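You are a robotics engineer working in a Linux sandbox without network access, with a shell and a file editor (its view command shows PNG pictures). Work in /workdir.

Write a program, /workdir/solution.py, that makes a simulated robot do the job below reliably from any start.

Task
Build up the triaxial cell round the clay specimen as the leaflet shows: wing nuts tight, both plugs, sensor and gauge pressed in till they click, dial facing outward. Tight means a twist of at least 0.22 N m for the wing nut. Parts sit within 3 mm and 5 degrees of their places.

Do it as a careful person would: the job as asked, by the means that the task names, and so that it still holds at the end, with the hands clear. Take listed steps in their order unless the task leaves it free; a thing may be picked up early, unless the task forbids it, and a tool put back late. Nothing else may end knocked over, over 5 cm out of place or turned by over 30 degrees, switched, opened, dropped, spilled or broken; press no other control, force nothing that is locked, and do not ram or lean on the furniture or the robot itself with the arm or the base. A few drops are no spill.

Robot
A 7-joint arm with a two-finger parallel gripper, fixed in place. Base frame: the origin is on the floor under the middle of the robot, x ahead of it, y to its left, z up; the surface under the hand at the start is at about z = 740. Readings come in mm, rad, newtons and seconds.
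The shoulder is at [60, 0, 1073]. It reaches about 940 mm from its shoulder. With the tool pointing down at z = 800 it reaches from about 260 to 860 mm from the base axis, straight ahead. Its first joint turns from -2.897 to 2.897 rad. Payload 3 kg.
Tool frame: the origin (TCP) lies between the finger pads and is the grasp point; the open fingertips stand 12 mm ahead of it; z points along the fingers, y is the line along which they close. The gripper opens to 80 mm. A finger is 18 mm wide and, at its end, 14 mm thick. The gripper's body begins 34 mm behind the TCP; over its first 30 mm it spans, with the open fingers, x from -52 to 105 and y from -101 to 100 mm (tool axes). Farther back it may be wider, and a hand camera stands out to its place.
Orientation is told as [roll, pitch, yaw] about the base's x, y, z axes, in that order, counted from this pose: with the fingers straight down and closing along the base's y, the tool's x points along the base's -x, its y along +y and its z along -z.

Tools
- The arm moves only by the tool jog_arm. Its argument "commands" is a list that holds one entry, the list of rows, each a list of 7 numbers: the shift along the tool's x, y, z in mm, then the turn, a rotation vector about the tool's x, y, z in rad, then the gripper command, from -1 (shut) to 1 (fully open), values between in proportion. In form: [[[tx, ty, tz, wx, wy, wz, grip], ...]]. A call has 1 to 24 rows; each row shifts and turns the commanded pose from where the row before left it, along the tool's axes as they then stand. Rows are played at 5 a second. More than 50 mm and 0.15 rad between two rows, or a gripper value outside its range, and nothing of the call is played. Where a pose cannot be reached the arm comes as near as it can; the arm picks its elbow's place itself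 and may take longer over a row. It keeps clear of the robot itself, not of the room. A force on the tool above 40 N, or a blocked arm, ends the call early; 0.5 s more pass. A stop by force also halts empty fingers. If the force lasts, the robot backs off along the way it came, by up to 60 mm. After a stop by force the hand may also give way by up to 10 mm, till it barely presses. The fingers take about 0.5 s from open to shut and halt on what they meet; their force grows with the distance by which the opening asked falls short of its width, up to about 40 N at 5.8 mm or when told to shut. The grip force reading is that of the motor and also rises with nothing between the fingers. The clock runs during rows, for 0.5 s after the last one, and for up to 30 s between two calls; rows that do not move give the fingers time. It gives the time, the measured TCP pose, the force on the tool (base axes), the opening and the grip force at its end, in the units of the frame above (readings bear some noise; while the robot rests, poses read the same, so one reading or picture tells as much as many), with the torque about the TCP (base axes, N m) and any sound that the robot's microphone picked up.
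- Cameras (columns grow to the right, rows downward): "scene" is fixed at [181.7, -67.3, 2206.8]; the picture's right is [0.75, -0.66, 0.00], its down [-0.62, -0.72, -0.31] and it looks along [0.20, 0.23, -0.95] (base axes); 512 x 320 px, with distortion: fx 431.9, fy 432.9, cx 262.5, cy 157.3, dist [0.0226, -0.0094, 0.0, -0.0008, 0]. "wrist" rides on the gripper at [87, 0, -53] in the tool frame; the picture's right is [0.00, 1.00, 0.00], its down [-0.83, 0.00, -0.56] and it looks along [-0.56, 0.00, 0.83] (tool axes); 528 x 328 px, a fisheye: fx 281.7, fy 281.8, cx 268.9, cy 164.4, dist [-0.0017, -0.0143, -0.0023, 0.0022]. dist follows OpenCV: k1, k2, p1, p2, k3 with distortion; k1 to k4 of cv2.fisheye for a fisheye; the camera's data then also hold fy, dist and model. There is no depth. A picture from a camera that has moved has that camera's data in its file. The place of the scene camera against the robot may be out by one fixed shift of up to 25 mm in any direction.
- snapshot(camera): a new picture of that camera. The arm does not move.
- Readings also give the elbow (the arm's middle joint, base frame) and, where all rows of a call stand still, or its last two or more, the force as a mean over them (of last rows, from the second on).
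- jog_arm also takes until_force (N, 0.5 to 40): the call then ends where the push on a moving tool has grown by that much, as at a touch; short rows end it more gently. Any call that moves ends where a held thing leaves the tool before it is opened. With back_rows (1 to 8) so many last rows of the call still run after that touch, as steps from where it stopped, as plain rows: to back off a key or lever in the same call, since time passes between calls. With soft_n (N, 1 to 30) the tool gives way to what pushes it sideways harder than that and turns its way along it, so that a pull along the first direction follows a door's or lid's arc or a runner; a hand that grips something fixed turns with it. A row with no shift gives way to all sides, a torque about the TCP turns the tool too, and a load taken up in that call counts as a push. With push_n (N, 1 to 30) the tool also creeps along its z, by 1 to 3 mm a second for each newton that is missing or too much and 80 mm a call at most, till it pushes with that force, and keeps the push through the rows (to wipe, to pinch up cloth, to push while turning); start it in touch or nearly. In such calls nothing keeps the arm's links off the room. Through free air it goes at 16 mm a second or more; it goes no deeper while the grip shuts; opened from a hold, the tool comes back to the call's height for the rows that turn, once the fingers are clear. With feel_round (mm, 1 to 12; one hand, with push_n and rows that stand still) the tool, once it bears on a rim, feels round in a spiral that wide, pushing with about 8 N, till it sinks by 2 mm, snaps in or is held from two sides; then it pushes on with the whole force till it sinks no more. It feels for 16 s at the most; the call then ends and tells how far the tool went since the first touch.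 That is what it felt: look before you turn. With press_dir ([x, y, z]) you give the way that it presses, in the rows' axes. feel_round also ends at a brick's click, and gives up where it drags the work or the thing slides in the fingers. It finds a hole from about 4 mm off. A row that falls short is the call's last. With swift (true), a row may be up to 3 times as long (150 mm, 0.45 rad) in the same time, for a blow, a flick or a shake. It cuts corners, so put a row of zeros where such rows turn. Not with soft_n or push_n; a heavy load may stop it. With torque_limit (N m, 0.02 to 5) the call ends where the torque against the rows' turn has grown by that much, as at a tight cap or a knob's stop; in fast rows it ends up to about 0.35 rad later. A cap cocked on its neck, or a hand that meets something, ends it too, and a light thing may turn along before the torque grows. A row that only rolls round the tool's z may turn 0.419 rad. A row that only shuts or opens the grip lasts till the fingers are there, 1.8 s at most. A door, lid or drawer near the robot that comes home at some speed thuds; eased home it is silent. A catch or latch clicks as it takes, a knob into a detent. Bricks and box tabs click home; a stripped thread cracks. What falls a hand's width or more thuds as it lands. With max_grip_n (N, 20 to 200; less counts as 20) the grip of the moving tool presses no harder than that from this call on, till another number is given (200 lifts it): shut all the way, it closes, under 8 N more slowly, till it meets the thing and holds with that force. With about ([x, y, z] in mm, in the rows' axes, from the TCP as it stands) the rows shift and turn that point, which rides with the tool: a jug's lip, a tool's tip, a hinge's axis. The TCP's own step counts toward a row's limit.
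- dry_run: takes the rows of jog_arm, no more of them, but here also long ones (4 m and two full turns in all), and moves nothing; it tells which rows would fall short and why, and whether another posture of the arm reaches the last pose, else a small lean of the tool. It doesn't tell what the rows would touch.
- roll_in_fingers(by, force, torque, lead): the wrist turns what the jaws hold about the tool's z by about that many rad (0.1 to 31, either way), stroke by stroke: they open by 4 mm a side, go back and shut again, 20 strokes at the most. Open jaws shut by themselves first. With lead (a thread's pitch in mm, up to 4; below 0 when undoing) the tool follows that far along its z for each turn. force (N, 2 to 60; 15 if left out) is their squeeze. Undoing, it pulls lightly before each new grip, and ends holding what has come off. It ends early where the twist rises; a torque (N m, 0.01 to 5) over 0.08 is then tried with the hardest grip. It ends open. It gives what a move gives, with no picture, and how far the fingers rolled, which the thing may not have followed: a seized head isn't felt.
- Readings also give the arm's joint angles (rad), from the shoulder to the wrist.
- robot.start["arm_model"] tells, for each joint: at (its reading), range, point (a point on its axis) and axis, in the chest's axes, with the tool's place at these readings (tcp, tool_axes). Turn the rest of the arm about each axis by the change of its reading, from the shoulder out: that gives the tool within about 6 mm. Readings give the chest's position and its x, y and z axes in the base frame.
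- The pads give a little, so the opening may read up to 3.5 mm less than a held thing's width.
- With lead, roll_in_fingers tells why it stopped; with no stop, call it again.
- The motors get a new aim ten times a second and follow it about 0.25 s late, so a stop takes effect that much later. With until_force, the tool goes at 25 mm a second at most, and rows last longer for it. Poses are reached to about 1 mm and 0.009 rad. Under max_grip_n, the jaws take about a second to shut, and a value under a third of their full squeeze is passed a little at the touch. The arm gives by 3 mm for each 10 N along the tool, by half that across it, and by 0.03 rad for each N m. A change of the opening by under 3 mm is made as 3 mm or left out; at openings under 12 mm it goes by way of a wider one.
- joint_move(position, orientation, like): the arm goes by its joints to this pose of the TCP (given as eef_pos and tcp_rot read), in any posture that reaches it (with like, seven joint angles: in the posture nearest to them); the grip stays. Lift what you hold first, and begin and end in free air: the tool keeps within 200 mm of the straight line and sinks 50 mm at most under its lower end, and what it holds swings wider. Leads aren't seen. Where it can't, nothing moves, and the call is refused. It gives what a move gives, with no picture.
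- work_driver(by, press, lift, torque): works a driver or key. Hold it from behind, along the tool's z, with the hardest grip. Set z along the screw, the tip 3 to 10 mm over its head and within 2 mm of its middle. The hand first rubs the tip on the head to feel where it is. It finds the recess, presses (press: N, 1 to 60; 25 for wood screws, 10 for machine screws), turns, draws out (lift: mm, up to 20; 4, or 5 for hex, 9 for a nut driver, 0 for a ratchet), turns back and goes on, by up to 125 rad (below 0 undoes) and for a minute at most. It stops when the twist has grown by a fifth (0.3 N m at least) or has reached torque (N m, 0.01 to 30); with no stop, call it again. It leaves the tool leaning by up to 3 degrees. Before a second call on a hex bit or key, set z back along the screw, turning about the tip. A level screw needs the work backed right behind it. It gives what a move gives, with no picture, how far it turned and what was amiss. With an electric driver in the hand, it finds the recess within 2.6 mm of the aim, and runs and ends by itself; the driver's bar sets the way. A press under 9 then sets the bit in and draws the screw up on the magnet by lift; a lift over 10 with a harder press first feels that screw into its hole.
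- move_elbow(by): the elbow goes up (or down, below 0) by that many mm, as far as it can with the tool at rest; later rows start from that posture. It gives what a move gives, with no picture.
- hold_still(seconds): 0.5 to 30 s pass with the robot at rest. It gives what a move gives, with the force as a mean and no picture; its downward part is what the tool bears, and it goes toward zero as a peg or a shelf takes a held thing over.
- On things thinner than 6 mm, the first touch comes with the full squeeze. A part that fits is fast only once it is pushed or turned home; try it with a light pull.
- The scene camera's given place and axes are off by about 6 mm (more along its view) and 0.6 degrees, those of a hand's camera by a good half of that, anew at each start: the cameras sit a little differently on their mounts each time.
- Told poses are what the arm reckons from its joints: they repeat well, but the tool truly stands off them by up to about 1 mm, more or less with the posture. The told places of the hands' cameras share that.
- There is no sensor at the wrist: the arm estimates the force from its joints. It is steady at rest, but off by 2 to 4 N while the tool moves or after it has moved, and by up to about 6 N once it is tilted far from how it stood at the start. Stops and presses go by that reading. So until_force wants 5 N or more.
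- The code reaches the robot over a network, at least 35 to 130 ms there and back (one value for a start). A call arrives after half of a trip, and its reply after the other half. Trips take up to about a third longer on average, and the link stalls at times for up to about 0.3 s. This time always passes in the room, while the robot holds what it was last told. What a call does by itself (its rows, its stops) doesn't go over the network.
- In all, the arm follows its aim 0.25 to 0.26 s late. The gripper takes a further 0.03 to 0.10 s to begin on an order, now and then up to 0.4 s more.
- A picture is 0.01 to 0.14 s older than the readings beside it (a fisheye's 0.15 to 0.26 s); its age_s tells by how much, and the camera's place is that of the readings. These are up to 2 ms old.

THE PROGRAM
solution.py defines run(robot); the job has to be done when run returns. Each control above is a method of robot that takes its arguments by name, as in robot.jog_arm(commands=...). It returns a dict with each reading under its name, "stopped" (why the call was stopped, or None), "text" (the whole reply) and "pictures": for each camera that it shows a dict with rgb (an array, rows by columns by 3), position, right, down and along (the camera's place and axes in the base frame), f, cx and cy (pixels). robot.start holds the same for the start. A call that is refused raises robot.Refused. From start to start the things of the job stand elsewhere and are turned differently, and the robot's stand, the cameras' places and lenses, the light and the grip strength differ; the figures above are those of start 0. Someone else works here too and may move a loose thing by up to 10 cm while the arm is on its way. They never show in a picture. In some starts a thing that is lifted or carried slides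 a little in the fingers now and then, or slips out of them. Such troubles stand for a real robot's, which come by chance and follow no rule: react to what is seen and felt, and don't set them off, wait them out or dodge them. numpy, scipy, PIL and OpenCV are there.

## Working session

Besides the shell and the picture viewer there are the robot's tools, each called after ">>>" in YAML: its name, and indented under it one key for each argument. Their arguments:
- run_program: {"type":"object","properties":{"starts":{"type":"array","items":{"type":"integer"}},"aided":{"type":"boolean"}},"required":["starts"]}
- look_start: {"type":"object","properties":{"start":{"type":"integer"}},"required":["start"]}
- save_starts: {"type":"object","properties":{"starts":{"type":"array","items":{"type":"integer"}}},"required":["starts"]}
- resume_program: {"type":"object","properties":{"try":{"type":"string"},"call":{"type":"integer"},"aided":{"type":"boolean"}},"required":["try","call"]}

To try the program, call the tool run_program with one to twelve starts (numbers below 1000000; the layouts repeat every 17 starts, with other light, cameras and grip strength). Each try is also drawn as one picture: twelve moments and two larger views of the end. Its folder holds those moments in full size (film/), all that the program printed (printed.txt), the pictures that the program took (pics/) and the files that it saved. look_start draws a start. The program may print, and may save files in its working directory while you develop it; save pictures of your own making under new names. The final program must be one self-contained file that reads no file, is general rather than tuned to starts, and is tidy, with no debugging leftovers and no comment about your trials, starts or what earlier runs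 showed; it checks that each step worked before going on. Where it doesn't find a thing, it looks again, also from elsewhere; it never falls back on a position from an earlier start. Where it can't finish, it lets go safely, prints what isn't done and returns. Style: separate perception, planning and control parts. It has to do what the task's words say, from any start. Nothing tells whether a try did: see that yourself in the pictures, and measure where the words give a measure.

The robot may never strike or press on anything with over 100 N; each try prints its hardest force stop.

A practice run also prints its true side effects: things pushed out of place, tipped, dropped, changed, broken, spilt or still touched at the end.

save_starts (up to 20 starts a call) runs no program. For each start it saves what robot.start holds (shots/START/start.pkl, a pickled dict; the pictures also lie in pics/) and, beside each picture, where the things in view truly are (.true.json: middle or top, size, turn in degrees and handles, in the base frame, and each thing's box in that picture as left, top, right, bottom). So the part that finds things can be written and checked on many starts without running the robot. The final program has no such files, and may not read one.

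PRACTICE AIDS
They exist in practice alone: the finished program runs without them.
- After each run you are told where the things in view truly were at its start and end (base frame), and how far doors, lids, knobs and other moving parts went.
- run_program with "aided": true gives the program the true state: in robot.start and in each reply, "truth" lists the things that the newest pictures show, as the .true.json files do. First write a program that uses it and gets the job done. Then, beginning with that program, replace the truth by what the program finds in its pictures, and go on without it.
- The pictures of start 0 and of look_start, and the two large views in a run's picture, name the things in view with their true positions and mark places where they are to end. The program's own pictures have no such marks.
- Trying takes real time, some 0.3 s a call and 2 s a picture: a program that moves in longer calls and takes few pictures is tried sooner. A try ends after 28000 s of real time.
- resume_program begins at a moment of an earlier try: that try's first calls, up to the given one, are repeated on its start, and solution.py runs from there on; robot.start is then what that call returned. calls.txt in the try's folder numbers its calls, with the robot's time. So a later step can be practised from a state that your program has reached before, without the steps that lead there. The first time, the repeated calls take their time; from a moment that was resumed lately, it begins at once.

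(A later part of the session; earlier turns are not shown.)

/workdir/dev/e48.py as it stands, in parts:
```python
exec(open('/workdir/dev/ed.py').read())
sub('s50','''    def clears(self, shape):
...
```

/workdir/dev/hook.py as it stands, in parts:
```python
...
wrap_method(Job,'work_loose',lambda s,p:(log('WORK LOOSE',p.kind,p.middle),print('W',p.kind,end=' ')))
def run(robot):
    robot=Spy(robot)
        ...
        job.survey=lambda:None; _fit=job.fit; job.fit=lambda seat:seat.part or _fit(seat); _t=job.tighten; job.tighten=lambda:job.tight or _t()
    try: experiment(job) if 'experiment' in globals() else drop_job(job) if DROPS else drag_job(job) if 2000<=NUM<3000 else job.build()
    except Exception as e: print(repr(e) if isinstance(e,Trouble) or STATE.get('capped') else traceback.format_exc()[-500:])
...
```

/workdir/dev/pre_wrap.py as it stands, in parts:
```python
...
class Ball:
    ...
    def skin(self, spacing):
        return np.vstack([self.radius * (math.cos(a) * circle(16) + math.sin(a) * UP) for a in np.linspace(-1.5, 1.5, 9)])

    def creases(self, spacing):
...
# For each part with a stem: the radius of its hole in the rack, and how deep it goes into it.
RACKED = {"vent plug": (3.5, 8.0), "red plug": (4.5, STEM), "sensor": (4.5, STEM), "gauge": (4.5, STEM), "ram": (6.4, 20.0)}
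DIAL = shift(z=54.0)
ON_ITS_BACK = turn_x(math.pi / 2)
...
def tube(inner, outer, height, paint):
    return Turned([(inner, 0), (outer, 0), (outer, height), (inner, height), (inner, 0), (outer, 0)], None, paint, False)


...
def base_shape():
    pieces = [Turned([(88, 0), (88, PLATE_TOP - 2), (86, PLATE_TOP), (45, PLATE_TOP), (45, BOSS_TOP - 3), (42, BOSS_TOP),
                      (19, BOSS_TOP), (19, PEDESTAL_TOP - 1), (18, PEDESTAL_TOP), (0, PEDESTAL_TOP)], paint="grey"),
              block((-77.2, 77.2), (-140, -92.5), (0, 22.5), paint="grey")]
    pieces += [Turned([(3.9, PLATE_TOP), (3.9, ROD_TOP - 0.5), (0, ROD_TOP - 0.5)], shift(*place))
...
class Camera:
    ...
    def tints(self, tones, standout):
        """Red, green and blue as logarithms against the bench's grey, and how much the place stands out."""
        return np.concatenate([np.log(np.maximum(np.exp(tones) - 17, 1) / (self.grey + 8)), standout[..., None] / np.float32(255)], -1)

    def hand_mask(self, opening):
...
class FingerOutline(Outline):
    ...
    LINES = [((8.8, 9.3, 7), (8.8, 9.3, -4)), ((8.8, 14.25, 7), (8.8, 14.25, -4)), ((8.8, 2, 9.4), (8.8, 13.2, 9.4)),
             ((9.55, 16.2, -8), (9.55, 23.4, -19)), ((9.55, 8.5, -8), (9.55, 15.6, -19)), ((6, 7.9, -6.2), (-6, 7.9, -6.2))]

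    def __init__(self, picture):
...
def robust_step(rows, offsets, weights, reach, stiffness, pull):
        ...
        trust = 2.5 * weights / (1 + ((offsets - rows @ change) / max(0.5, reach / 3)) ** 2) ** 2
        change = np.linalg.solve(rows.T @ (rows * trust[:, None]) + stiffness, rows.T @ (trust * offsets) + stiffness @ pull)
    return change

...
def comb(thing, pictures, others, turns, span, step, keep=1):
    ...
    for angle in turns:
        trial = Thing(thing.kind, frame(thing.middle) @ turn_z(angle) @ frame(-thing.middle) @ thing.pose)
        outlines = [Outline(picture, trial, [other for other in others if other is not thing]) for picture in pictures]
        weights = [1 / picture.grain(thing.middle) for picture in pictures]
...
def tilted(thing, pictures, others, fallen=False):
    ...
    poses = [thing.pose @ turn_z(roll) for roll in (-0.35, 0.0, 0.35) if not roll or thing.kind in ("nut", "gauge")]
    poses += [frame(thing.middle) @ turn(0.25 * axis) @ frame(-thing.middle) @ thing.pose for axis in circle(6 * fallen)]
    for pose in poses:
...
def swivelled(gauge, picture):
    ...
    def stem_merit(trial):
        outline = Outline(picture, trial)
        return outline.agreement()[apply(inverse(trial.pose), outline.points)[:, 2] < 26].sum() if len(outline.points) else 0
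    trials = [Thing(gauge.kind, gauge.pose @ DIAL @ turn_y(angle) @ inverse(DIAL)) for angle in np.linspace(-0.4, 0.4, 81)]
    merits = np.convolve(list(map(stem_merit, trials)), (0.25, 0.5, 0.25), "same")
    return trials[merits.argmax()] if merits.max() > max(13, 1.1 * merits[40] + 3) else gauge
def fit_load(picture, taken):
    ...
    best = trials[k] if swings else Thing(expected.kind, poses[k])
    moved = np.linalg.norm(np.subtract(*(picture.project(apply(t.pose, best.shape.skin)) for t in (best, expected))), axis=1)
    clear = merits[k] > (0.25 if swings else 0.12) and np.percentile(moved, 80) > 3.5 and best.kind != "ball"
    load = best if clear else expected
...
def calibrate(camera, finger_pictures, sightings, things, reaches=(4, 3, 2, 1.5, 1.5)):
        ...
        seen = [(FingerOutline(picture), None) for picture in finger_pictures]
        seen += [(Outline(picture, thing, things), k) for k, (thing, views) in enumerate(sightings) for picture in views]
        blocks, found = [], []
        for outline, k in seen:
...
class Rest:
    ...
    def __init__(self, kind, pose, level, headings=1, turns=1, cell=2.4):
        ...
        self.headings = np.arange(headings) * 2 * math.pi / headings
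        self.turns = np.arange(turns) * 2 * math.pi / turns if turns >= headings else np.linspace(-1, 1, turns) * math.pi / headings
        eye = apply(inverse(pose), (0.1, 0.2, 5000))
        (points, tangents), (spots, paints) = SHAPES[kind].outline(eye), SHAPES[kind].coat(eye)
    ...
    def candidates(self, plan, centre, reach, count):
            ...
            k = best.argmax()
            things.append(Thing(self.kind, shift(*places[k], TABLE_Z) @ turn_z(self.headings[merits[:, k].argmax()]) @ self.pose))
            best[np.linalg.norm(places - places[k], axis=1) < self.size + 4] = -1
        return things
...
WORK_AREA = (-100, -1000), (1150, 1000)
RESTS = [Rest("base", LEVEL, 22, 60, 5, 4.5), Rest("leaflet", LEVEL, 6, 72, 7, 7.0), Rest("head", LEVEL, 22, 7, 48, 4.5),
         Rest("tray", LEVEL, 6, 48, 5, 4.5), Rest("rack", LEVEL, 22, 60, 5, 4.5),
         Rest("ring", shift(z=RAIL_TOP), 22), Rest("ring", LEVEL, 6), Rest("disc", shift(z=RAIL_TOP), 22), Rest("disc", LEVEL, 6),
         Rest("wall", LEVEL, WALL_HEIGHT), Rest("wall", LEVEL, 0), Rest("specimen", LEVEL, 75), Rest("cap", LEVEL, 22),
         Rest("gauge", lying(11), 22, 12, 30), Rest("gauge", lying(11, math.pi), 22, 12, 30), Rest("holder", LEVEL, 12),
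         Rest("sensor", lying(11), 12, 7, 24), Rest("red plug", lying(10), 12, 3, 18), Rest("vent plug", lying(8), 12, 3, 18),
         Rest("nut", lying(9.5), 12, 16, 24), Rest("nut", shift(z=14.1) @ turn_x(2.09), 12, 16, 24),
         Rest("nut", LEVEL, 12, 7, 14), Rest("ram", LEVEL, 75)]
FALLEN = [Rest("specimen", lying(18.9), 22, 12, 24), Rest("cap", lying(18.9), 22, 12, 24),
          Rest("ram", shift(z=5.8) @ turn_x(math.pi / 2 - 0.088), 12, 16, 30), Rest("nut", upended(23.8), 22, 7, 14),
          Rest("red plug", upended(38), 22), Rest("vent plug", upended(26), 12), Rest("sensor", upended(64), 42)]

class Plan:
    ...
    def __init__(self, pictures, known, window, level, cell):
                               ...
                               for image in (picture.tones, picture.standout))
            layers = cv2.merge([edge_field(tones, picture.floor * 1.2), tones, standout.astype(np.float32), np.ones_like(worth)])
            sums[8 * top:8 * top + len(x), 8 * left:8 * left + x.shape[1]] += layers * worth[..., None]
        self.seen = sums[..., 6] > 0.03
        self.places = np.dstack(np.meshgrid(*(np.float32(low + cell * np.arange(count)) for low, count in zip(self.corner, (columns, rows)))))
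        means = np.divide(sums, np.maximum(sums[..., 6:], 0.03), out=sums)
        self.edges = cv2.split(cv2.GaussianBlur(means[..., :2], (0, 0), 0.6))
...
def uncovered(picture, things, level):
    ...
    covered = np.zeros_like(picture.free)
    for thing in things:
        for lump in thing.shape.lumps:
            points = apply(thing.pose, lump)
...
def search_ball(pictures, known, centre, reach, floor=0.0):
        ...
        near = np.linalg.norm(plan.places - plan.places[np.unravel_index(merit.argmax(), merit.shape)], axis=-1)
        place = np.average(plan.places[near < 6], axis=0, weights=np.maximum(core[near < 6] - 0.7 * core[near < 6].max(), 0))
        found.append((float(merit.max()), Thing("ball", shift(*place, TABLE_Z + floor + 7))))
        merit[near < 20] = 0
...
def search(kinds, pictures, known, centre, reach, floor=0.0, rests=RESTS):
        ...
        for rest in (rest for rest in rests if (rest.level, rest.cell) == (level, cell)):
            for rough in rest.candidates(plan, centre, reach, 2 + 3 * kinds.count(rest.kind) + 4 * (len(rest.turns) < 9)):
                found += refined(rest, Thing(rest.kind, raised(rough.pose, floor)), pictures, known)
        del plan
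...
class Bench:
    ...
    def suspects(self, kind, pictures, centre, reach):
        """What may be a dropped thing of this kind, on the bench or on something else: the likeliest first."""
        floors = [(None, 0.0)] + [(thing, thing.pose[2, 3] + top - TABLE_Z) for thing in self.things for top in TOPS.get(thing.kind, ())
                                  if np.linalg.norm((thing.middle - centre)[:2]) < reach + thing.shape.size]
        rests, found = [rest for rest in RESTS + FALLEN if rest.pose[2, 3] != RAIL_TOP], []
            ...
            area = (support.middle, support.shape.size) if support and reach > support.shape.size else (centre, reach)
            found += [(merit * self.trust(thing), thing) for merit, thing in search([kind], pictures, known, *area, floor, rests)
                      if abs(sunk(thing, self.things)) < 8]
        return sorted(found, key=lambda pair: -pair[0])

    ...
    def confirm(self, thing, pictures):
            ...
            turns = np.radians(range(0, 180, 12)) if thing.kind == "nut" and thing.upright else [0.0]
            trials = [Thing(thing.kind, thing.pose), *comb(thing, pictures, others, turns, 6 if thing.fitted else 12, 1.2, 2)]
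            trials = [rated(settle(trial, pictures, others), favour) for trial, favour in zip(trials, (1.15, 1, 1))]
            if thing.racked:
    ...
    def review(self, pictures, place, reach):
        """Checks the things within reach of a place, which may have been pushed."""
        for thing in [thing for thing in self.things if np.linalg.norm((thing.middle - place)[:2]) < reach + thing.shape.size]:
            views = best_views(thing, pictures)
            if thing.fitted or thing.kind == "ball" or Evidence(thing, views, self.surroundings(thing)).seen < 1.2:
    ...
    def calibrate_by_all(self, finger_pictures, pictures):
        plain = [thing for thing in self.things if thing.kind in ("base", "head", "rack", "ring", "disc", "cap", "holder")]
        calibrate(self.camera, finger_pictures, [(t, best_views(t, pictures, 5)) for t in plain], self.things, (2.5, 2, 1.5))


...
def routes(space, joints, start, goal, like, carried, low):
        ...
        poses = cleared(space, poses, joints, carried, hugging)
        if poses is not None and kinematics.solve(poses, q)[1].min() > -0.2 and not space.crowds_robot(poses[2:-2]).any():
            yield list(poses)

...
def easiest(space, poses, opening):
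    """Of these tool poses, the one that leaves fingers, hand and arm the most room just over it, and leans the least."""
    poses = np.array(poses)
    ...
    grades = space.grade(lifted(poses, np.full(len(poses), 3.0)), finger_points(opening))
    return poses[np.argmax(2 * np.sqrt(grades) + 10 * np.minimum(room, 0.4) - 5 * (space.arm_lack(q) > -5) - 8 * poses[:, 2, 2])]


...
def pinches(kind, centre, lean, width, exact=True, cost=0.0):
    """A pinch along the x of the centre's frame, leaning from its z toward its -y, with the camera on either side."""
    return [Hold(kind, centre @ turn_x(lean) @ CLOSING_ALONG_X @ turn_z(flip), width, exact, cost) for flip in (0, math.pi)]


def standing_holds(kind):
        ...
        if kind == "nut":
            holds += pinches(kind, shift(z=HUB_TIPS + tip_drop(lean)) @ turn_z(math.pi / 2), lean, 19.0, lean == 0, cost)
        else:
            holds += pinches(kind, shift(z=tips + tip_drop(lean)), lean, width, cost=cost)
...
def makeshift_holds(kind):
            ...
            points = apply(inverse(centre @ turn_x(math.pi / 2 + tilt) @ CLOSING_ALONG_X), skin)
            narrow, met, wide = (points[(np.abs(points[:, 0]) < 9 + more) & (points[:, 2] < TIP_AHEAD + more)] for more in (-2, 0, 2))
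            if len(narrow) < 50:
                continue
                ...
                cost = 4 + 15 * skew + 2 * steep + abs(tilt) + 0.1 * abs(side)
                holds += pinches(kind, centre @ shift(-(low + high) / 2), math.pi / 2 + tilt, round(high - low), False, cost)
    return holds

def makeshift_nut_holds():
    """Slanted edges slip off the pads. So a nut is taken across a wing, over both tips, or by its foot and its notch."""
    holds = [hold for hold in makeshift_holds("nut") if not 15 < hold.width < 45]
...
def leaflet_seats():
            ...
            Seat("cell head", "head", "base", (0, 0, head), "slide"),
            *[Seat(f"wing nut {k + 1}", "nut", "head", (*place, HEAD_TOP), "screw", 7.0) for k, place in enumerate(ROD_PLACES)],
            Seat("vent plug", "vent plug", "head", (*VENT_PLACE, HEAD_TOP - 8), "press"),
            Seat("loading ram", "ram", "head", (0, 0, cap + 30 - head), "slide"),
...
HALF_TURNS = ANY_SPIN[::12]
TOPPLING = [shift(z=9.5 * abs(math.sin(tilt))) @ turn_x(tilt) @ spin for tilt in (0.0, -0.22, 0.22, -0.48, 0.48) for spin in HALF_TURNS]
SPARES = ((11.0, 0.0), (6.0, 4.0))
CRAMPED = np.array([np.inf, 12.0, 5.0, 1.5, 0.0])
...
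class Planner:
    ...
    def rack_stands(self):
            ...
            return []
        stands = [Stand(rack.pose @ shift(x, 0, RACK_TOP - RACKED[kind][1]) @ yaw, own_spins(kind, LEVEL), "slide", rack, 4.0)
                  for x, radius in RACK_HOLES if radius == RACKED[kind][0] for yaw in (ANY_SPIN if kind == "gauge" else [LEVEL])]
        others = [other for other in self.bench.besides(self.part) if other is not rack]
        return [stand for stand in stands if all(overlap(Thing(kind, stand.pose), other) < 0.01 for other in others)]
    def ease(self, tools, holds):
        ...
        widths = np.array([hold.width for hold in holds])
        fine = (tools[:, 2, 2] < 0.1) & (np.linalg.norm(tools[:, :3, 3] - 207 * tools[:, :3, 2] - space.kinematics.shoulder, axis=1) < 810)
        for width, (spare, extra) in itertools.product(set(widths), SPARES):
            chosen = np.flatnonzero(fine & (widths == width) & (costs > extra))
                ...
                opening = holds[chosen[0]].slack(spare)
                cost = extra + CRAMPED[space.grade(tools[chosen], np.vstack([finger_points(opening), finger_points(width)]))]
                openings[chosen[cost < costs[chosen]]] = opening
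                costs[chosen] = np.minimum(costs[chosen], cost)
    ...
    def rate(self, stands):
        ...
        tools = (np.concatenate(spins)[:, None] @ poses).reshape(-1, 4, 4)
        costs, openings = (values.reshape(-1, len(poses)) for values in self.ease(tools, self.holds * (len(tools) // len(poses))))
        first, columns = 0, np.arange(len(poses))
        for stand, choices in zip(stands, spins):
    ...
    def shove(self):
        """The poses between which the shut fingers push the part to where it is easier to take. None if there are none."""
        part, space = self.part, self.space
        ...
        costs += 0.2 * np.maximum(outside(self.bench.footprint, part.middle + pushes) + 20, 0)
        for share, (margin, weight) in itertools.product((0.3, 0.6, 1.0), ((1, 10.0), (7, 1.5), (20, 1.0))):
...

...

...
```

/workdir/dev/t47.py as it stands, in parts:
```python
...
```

```bash
cd /workdir && cat > dev/e49.py <<'E'
exec(open('/workdir/dev/ed.py').read())
S=sub
S('s10','''        return np.vstack([self.radius * (math.cos(a) * circle(16) + math.sin(a) * UP) for a in np.linspace(-1.5, 1.5, 9)])
''','''        latitudes = np.linspace(-1.5, 1.5, 9)
        return np.vstack([self.radius * (math.cos(a) * circle(16) + math.sin(a) * UP) for a in latitudes])
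''')
S('s20','''"gauge": (4.5, STEM), "ram"''','''"gauge": (4.5, STEM),
          "ram"''')
S('s20','''    return Turned([(inner, 0), (outer, 0), (outer, height), (inner, height), (inner, 0), (outer, 0)], None, paint, False)
''','''    profile = [(inner, 0), (outer, 0), (outer, height), (inner, height), (inner, 0), (outer, 0)]
    return Turned(profile, None, paint, False)
''')
S('s20','''(45, BOSS_TOP - 3), (42, BOSS_TOP),
                      (19, BOSS_TOP), (19, PEDESTAL_TOP - 1), (18, PEDESTAL_TOP), (0, PEDESTAL_TOP)], paint="grey"),''','''(45, BOSS_TOP - 3),
                      (42, BOSS_TOP), (19, BOSS_TOP), (19, PEDESTAL_TOP - 1), (18, PEDESTAL_TOP), (0, PEDESTAL_TOP)],
                     paint="grey"),''')
S('s30','''        return np.concatenate([np.log(np.maximum(np.exp(tones) - 17, 1) / (self.grey + 8)), standout[..., None] / np.float32(255)], -1)
''','''        colours = np.log(np.maximum(np.exp(tones) - 17, 1) / (self.grey + 8))
        return np.concatenate([colours, standout[..., None] / np.float32(255)], -1)
''')
S('s32','''((9.55, 8.5, -8), (9.55, 15.6, -19)), ((6,''','''((9.55, 8.5, -8), (9.55, 15.6, -19)),
             ((6,''')
S('s32','''np.linalg.solve(rows.T @ (rows * trust[:, None]) + stiffness, rows.T''','''np.linalg.solve(rows.T @ (rows * trust[:, None]) + stiffness,
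                                 rows.T''')
S('s32','''@ frame(-thing.middle) @ thing.pose for axis in circle(6 * fallen)]''','''@ frame(-thing.middle) @ thing.pose
              for axis in circle(6 * fallen)]''')
S('s32','''        return outline.agreement()[apply(inverse(trial.pose), outline.points)[:, 2] < 26].sum() if len(outline.points) else 0
''','''        if not len(outline.points):
            return 0
        return outline.agreement()[apply(inverse(trial.pose), outline.points)[:, 2] < 26].sum()
''')
S('s32','''@ inverse(DIAL)) for angle in np.linspace(-0.4, 0.4, 81)]''','''@ inverse(DIAL))
              for angle in np.linspace(-0.4, 0.4, 81)]''')
S('s32','''    moved = np.linalg.norm(np.subtract(*(picture.project(apply(t.pose, best.shape.skin)) for t in (best, expected))), axis=1)
''','''    now, before = (picture.project(apply(thing.pose, best.shape.skin)) for thing in (best, expected))
    moved = np.linalg.norm(now - before, axis=1)
''')
S('s32','''(Outline(picture, thing, things), k) for k,''','''(Outline(picture, thing, things), k)
                 for k,''')
S('s34','''        self.turns = np.arange(turns) * 2 * math.pi / turns if turns >= headings else np.linspace(-1, 1, turns) * math.pi / headings
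''','''        self.turns = (np.arange(turns) * 2 * math.pi / turns if turns >= headings
                      else np.linspace(-1, 1, turns) * math.pi / headings)
''')
S('s34','''            things.append(Thing(self.kind, shift(*places[k], TABLE_Z) @ turn_z(self.headings[merits[:, k].argmax()]) @ self.pose))
''','''            yaw = self.headings[merits[:, k].argmax()]
            things.append(Thing(self.kind, shift(*places[k], TABLE_Z) @ turn_z(yaw) @ self.pose))
''')
cut('s34','RESTS = [Rest("base"','FALLEN = [','''RESTS = [Rest("base", LEVEL, 22, 60, 5, 4.5), Rest("leaflet", LEVEL, 6, 72, 7, 7.0),
         Rest("head", LEVEL, 22, 7, 48, 4.5), Rest("tray", LEVEL, 6, 48, 5, 4.5), Rest("rack", LEVEL, 22, 60, 5, 4.5),
         Rest("ring", shift(z=RAIL_TOP), 22), Rest("ring", LEVEL, 6),
         Rest("disc", shift(z=RAIL_TOP), 22), Rest("disc", LEVEL, 6),
         Rest("wall", LEVEL, WALL_HEIGHT), Rest("wall", LEVEL, 0), Rest("specimen", LEVEL, 75), Rest("cap", LEVEL, 22),
         Rest("gauge", lying(11), 22, 12, 30), Rest("gauge", lying(11, math.pi), 22, 12, 30), Rest("holder", LEVEL, 12),
         Rest("sensor", lying(11), 12, 7, 24), Rest("red plug", lying(10), 12, 3, 18),
         Rest("vent plug", lying(8), 12, 3, 18),
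         Rest("nut", lying(9.5), 12, 16, 24), Rest("nut", shift(z=14.1) @ turn_x(2.09), 12, 16, 24),
         Rest("nut", LEVEL, 12, 7, 14), Rest("ram", LEVEL, 75)]
''')
S('s34','''            layers = cv2.merge([edge_field(tones, picture.floor * 1.2), tones, standout.astype(np.float32), np.ones_like(worth)])
''','''            edges = edge_field(tones, picture.floor * 1.2)
            layers = cv2.merge([edges, tones, standout.astype(np.float32), np.ones_like(worth)])
''')
S('s34','''        self.places = np.dstack(np.meshgrid(*(np.float32(low + cell * np.arange(count)) for low, count in zip(self.corner, (columns, rows)))))
''','''        ticks = (np.float32(low + cell * np.arange(count)) for low, count in zip(self.corner, (columns, rows)))
        self.places = np.dstack(np.meshgrid(*ticks))
''')
S('s34','''        place = np.average(plan.places[near < 6], axis=0, weights=np.maximum(core[near < 6] - 0.7 * core[near < 6].max(), 0))
''','''        weights = np.maximum(core[near < 6] - 0.7 * core[near < 6].max(), 0)
        place = np.average(plan.places[near < 6], axis=0, weights=weights)
''')
S('s34','''            for rough in rest.candidates(plan, centre, reach, 2 + 3 * kinds.count(rest.kind) + 4 * (len(rest.turns) < 9)):
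''','''            count = 2 + 3 * kinds.count(rest.kind) + 4 * (len(rest.turns) < 9)
            for rough in rest.candidates(plan, centre, reach, count):
''')
S('s36','''top - TABLE_Z) for thing in self.things for top''','''top - TABLE_Z)
                                  for thing in self.things for top''')
S('s36','''self.trust(thing), thing) for merit, thing in search([kind], pictures, known, *area, floor, rests)
''','''self.trust(thing), thing)
                      for merit, thing in search([kind], pictures, known, *area, floor, rests)
''')
S('s36','''            trials = [Thing(thing.kind, thing.pose), *comb(thing, pictures, others, turns, 6 if thing.fitted else 12, 1.2, 2)]
''','''            span = 6 if thing.fitted else 12
            trials = [Thing(thing.kind, thing.pose), *comb(thing, pictures, others, turns, span, 1.2, 2)]
''')
S('s36','''        for thing in [thing for thing in self.things if np.linalg.norm((thing.middle - place)[:2]) < reach + thing.shape.size]:
''','''        near = [thing for thing in self.things if np.linalg.norm((thing.middle - place)[:2]) < reach + thing.shape.size]
        for thing in near:
''')
S('s36','''        plain = [thing for thing in self.things if thing.kind in ("base", "head", "rack", "ring", "disc", "cap", "holder")]
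        calibrate(self.camera, finger_pictures, [(t, best_views(t, pictures, 5)) for t in plain], self.things, (2.5, 2, 1.5))
''','''        plain = ("base", "head", "rack", "ring", "disc", "cap", "holder")
        sightings = [(thing, best_views(thing, pictures, 5)) for thing in self.things if thing.kind in plain]
        calibrate(self.camera, finger_pictures, sightings, self.things, (2.5, 2, 1.5))
''')
S('s42','''        if poses is not None and kinematics.solve(poses, q)[1].min() > -0.2 and not space.crowds_robot(poses[2:-2]).any():
''','''        if (poses is not None and kinematics.solve(poses, q)[1].min() > -0.2
                and not space.crowds_robot(poses[2:-2]).any()):
''')
S('s42','''the one that leaves fingers, hand and arm the most room just over it, and leans the least.''','''the one that leaves fingers, hand and arm the most room just over it, and leans least.''')
S('s42','''    return poses[np.argmax(2 * np.sqrt(grades) + 10 * np.minimum(room, 0.4) - 5 * (space.arm_lack(q) > -5) - 8 * poses[:, 2, 2])]
''','''    merits = 2 * np.sqrt(grades) + 10 * np.minimum(room, 0.4) - 5 * (space.arm_lack(q) > -5) - 8 * poses[:, 2, 2]
    return poses[np.argmax(merits)]
''')
S('s50','''turn_z(flip), width, exact, cost) for flip''','''turn_z(flip), width, exact, cost)
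            for flip''')
S('s50','''            holds += pinches(kind, shift(z=HUB_TIPS + tip_drop(lean)) @ turn_z(math.pi / 2), lean, 19.0, lean == 0, cost)
''','''            hub = shift(z=HUB_TIPS + tip_drop(lean)) @ turn_z(math.pi / 2)
            holds += pinches(kind, hub, lean, 19.0, lean == 0, cost)
''')
S('s50','''TIP_AHEAD + more)] for more in (-2, 0, 2))''','''TIP_AHEAD + more)]
                                 for more in (-2, 0, 2))''')
S('s50','''                holds += pinches(kind, centre @ shift(-(low + high) / 2), math.pi / 2 + tilt, round(high - low), False, cost)
''','''                middle = centre @ shift(-(low + high) / 2)
                holds += pinches(kind, middle, math.pi / 2 + tilt, round(high - low), False, cost)
''')
S('s50','''Slanted edges slip off the pads. So a nut is taken across a wing, over both tips, or by its foot and its notch.''','''Slanted edges slip off the pads, so a nut is taken across a wing, over both tips, or by foot and notch.''')
S('s52','''"screw", 7.0) for k, place''','''"screw", 7.0)
              for k, place''')
S('s52','''@ turn_x(tilt) @ spin for tilt in (0.0''','''@ turn_x(tilt) @ spin
            for tilt in (0.0''')
S('s52','''        stands = [Stand(rack.pose @ shift(x, 0, RACK_TOP - RACKED[kind][1]) @ yaw, own_spins(kind, LEVEL), "slide", rack, 4.0)
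                  for x, radius in RACK_HOLES if radius == RACKED[kind][0] for yaw in (ANY_SPIN if kind == "gauge" else [LEVEL])]
''','''        (bore, depth), yaws = RACKED[kind], ANY_SPIN if kind == "gauge" else [LEVEL]
        stands = [Stand(rack.pose @ shift(x, 0, RACK_TOP - depth) @ yaw, own_spins(kind, LEVEL), "slide", rack, 4.0)
                  for x, radius in RACK_HOLES if radius == bore for yaw in yaws]
''')
S('s52','''        fine = (tools[:, 2, 2] < 0.1) & (np.linalg.norm(tools[:, :3, 3] - 207 * tools[:, :3, 2] - space.kinematics.shoulder, axis=1) < 810)
''','''        wrists = tools[:, :3, 3] - 207 * tools[:, :3, 2]
        fine = (tools[:, 2, 2] < 0.1) & (np.linalg.norm(wrists - space.kinematics.shoulder, axis=1) < 810)
''')
S('s52','''                cost = extra + CRAMPED[space.grade(tools[chosen], np.vstack([finger_points(opening), finger_points(width)]))]
''','''                fingers = np.vstack([finger_points(opening), finger_points(width)])
                cost = extra + CRAMPED[space.grade(tools[chosen], fingers)]
''')
S('s52','''        costs, openings = (values.reshape(-1, len(poses)) for values in self.ease(tools, self.holds * (len(tools) // len(poses))))
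''','''        holds = self.holds * (len(tools) // len(poses))
        costs, openings = (values.reshape(-1, len(poses)) for values in self.ease(tools, holds))
''')
S('s52','''to where it is easier to take. None if there are none.''','''to where it is easier to take, or None.''')
S('s52','''        for share, (margin, weight) in itertools.product((0.3, 0.6, 1.0), ((1, 10.0), (7, 1.5), (20, 1.0))):
            costs += weight * (space.lack([frame(share * push) @ part.pose for push in pushes], part.shape.skin, margin) > 2)
''','''        for share, (margin, weight) in itertools.product((0.3, 0.6, 1.0), ((1, 10.0), (7, 1.5), (20, 1.0))):
            on_the_way = [frame(share * push) @ part.pose for push in pushes]
            costs += weight * (space.lack(on_the_way, part.shape.skin, margin) > 2)
''')
S('s52','''or to any other place if there is no goal. None if there is none.''','''or to any other place if there is no goal. May be None.''')
S('s52','''tool)[1] < 0.4) for hold, (pose, _)''','''tool)[1] < 0.4)
                                         for hold, (pose, _)''')
S('s52','''        return Transfer(self.holds[h], start.ends[h], stands[k], stands[k].ends[h], totals[k, h]) if np.isfinite(totals[k, h]) else None
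''','''        if not np.isfinite(totals[k, h]):
            return None
        return Transfer(self.holds[h], start.ends[h], stands[k], stands[k].ends[h], totals[k, h])
''')
S('s62','''for thing in things if not thing.fitted and thing.kind not in FURNISHINGS and not self.arm.load]''','''for thing in things
                 if not thing.fitted and thing.kind not in FURNISHINGS and not self.arm.load]''')
S('s62','''        return Space(self.kinematics, things, max([28.0 if self.arm.load else 80.0] + heights), 35.0 * bool(self.bench.missing()))
''','''        least = 28.0 if self.arm.load else 80.0
        return Space(self.kinematics, things, max([least] + heights), 35.0 * bool(self.bench.missing()))
''')
S('s62','''whatever may be a thing of this kind. Gives the thing, or None.''','''whatever may be a thing of this kind. Gives it, or None.''')
S('s62','''        for spot in [spot for k, spot in enumerate(suspects) if all(math.dist(spot, other) > 25 for other in suspects[:k])][:3]:
''','''        apart = [spot for k, spot in enumerate(suspects) if all(math.dist(spot, other) > 25 for other in suspects[:k])]
        for spot in apart[:3]:
''')
S('s62','''Looks for a missing thing round the places where one was lost, and then all over the bench. Gives it, or None.''','''Looks for a missing thing where one was lost, and then all over the bench. Gives it, or None.''')
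S('s62','''        pictures = self.look_from(ring_of_views(self.kinematics, azimuths, np.clip(self.kinematics.radius(place), 400, 620), 0.0))
''','''        radius = np.clip(self.kinematics.radius(place), 400, 620)
        pictures = self.look_from(ring_of_views(self.kinematics, azimuths, radius, 0.0))
''')
S('s64','''Goes straight down to the pose, or a little beyond it, till something is met. Gives the height that is left.''','''Goes straight down to the pose, or a little beyond it, till something is met. Gives the height left.''')
S('s64','''From over a nut, the fingers go down beside its hub and up to its wings. In the end they stand square again.''','''From over a nut, the fingers go down beside its hub and round to its wings. They end square to it again.''')
S('s66','''Shoves a part that will not be taken to a better place, unless it would topple or roll off, and finds it anew.''','''Shoves a part that resists being taken to a better place, unless it would topple or roll. Finds it anew.''')
S('s66','''            return self.stands_right(part, min(apply(part.pose, 49.5 * circle(4) + WALL_HEIGHT * UP), key=self.kinematics.radius))
''','''            rim = apply(part.pose, 49.5 * circle(4) + WALL_HEIGHT * UP)
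            return self.stands_right(part, min(rim, key=self.kinematics.radius))
''')
E
cat dev/ed.py; python3 dev/e49.py && python3 dev/build.py && awk 'length>120{print FILENAME":"FNR":"$0}' src/*.py; python3 -m pyflakes solution.py 2>&1 | head; python3 - <<'E'
import ast,difflib
def norm(f):
    t=ast.parse(open(f).read())
    for n in ast.walk(t):
        if isinstance(n,(ast.FunctionDef,ast.ClassDef,ast.Module)) and ast.get_docstring(n) and len(n.body)>1: n.body=n.body[1:]
    return ast.unparse(t).split('\n')
d=[l for l in difflib.unified_diff(norm('/workdir/dev/pre_wrap.py'),norm('/workdir/solution.py'),n=0,lineterm='') if not l.startswith('@@')]
print(len(d)); print([l[:80] for l in d if 'RESTS' in l or 'RACKED =' in l or 'LINES' in l or 'pieces' in l])
E
python3 dev/t47.py 2>&1 | head -8 | cut -c1-200
```

```text
def sub(path,old,new):
    path=__import__('glob').glob('/workdir/src/'+path+'*')[0] if '/' not in path else path
    s=open(path).read(); assert s.count(old)==1,(path,s.count(old),old); open(path,'w').write(s.replace(old,new))
def cut(path,a,b,new=''):
    path=__import__('glob').glob('/workdir/src/'+path+'*')[0] if '/' not in path else path
    s=open(path).read(); i=s.index(a); j=s.index(b,i) if b else len(s); open(path,'w').write(s[:i]+new+s[j:])
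python3.13: No module named pyflakes
84
[]
3.8338746915214816 [(14.0, np.float64(3.8)), (14.0, np.float64(3.8)), (14.0, np.float64(4.6)), (14.0, np.float64(4.6))] 0
[711.99 365.3  757.57] [  6.44 -32.37   0.  ] -0.8253356149096783 0.8477208614349365
[670.24 303.21 749.49] 8.661938442712184 (array([697.17, 285.19, 757.53]), array([-44.07,  29.45,   0.  ]), np.float64(-0.8253356149096783))
[676.34 297.05 749.12] inf (array([711.38, 273.83, 758.22]), array([-27.44,  18.33,   0.  ]), np.float64(-0.8253356149096783))
[687.49 271.67 749.03] 13.13025119094328 (array([720.44, 298.49, 756.01]), array([-27.44, -18.33,   0.  ]), np.float64(-0.955336489125606))
[(np.float64(0.42), array([690.51,  24.78, 751.9 ]), np.float64(-1.0)), (np.float64(0.42), array([690.51,  24.78, 751.9 ]), np.float64(-1.0)), (np.float64(0.1), array([694.18,  25.  , 748.2 ]), np.flo
(array([690.35,  24.55, 751.9 ]), np.float64(1.4108872886707746), array([ 0.,  0., -1.]))
None [717.31  29.92 754.7 ] 0.3094219820181877 [ 0.  0. -1.]
```

```bash
cd /workdir && cat > dev/names.py <<'E'
import ast,builtins,symtable,re,collections
src=open('/workdir/solution.py').read(); top=symtable.symtable(src,'s','exec'); defined={s.get_name() for s in top.get_symbols() if s.is_assigned() or s.is_imported() or s.is_namespace()}
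def walk(t):
    for s in t.get_symbols():
        if s.is_global() and s.is_referenced() and s.get_name() not in defined and not hasattr(builtins,s.get_name()): print('UNDEFINED',t.get_name(),s.get_name())
        if t.get_type()=='function' and s.is_local() and not s.is_referenced() and not s.is_parameter() and s.get_name()!='_' and not any(s.get_name() in [x.get_name() for x in c.get_symbols()] for c in t.get_children()): print('unused local',t.get_name(),s.get_name())
    for c in t.get_children(): walk(c)
walk(top); words=collections.Counter(re.findall(r'\w+',src)); tree=ast.parse(src)
names=defined|{n.name for n in ast.walk(tree) if isinstance(n,ast.FunctionDef)}
print('used once:',[n for n in names if words[n]==1 and not n.startswith('__')])
E
python3 dev/names.py; python3 - <<'E'
s=open('/workdir/dev/hook.py').read()
s=s.replace('''def run(robot):''','''wrap_method(Fitter,'give_way',lambda s:log('side',s.arm.reading['force']),lambda s,r:r and (log('GAVE WAY'),print('G',end=' ')))
def press_job(job):
    job.survey(); press=Fitter.put_press
    def off(s,tool):
        a=RNG.uniform(0,6.3); d=RNG.uniform(1.7,2.8); log('OFFSET',round(d*math.cos(a),1),round(d*math.sin(a),1)); tool=shift(d*math.cos(a),d*math.sin(a))@tool
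        s.line_up(tool,20); press(s,tool)
    Fitter.put_press=off
    for seat in job.seats[-3:]: job.fit(seat)
def run(robot):''').replace("else job.build()","else press_job(job) if 3000<=NUM<4000 else job.build()")
open('/workdir/dev/hook.py','w').write(s)
E
cp -r src src_048; python3 dev/build.py dev/hook.py
```

```text
unused local skin rim
unused local creases z
unused local creases cap
unused local creases kind
unused local __init__ marks
unused local skin levels
unused local nut_shape wing
unused local fit_load spread
unused local merit ways
unused local merit total
unused local find round_
unused local relocate found
unused local calibrate_by_base spots
unused local calibrate_by_all plain
unused local wrist_frames places
unused local wrist_frames frames
unused local ways_up lean
unused local close_view place
unused local close_view lean
unused local bench_stands spot
unused local bench_stands cost
unused local bench_stands middle
unused local rack_stands bore
unused local rack_stands depth
unused local rack_stands yaws
unused local rack_stands others
unused local first_transfer tool
unused local follow care
unused local look_at space
unused local press_ring_down over
unused local press_ring_down way
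used once: ['put_screw', 'put_press', 'put_set', 'X_AXIS', 'put_lay', 'put_slide', 'Y_AXIS', 'put_drop']
```

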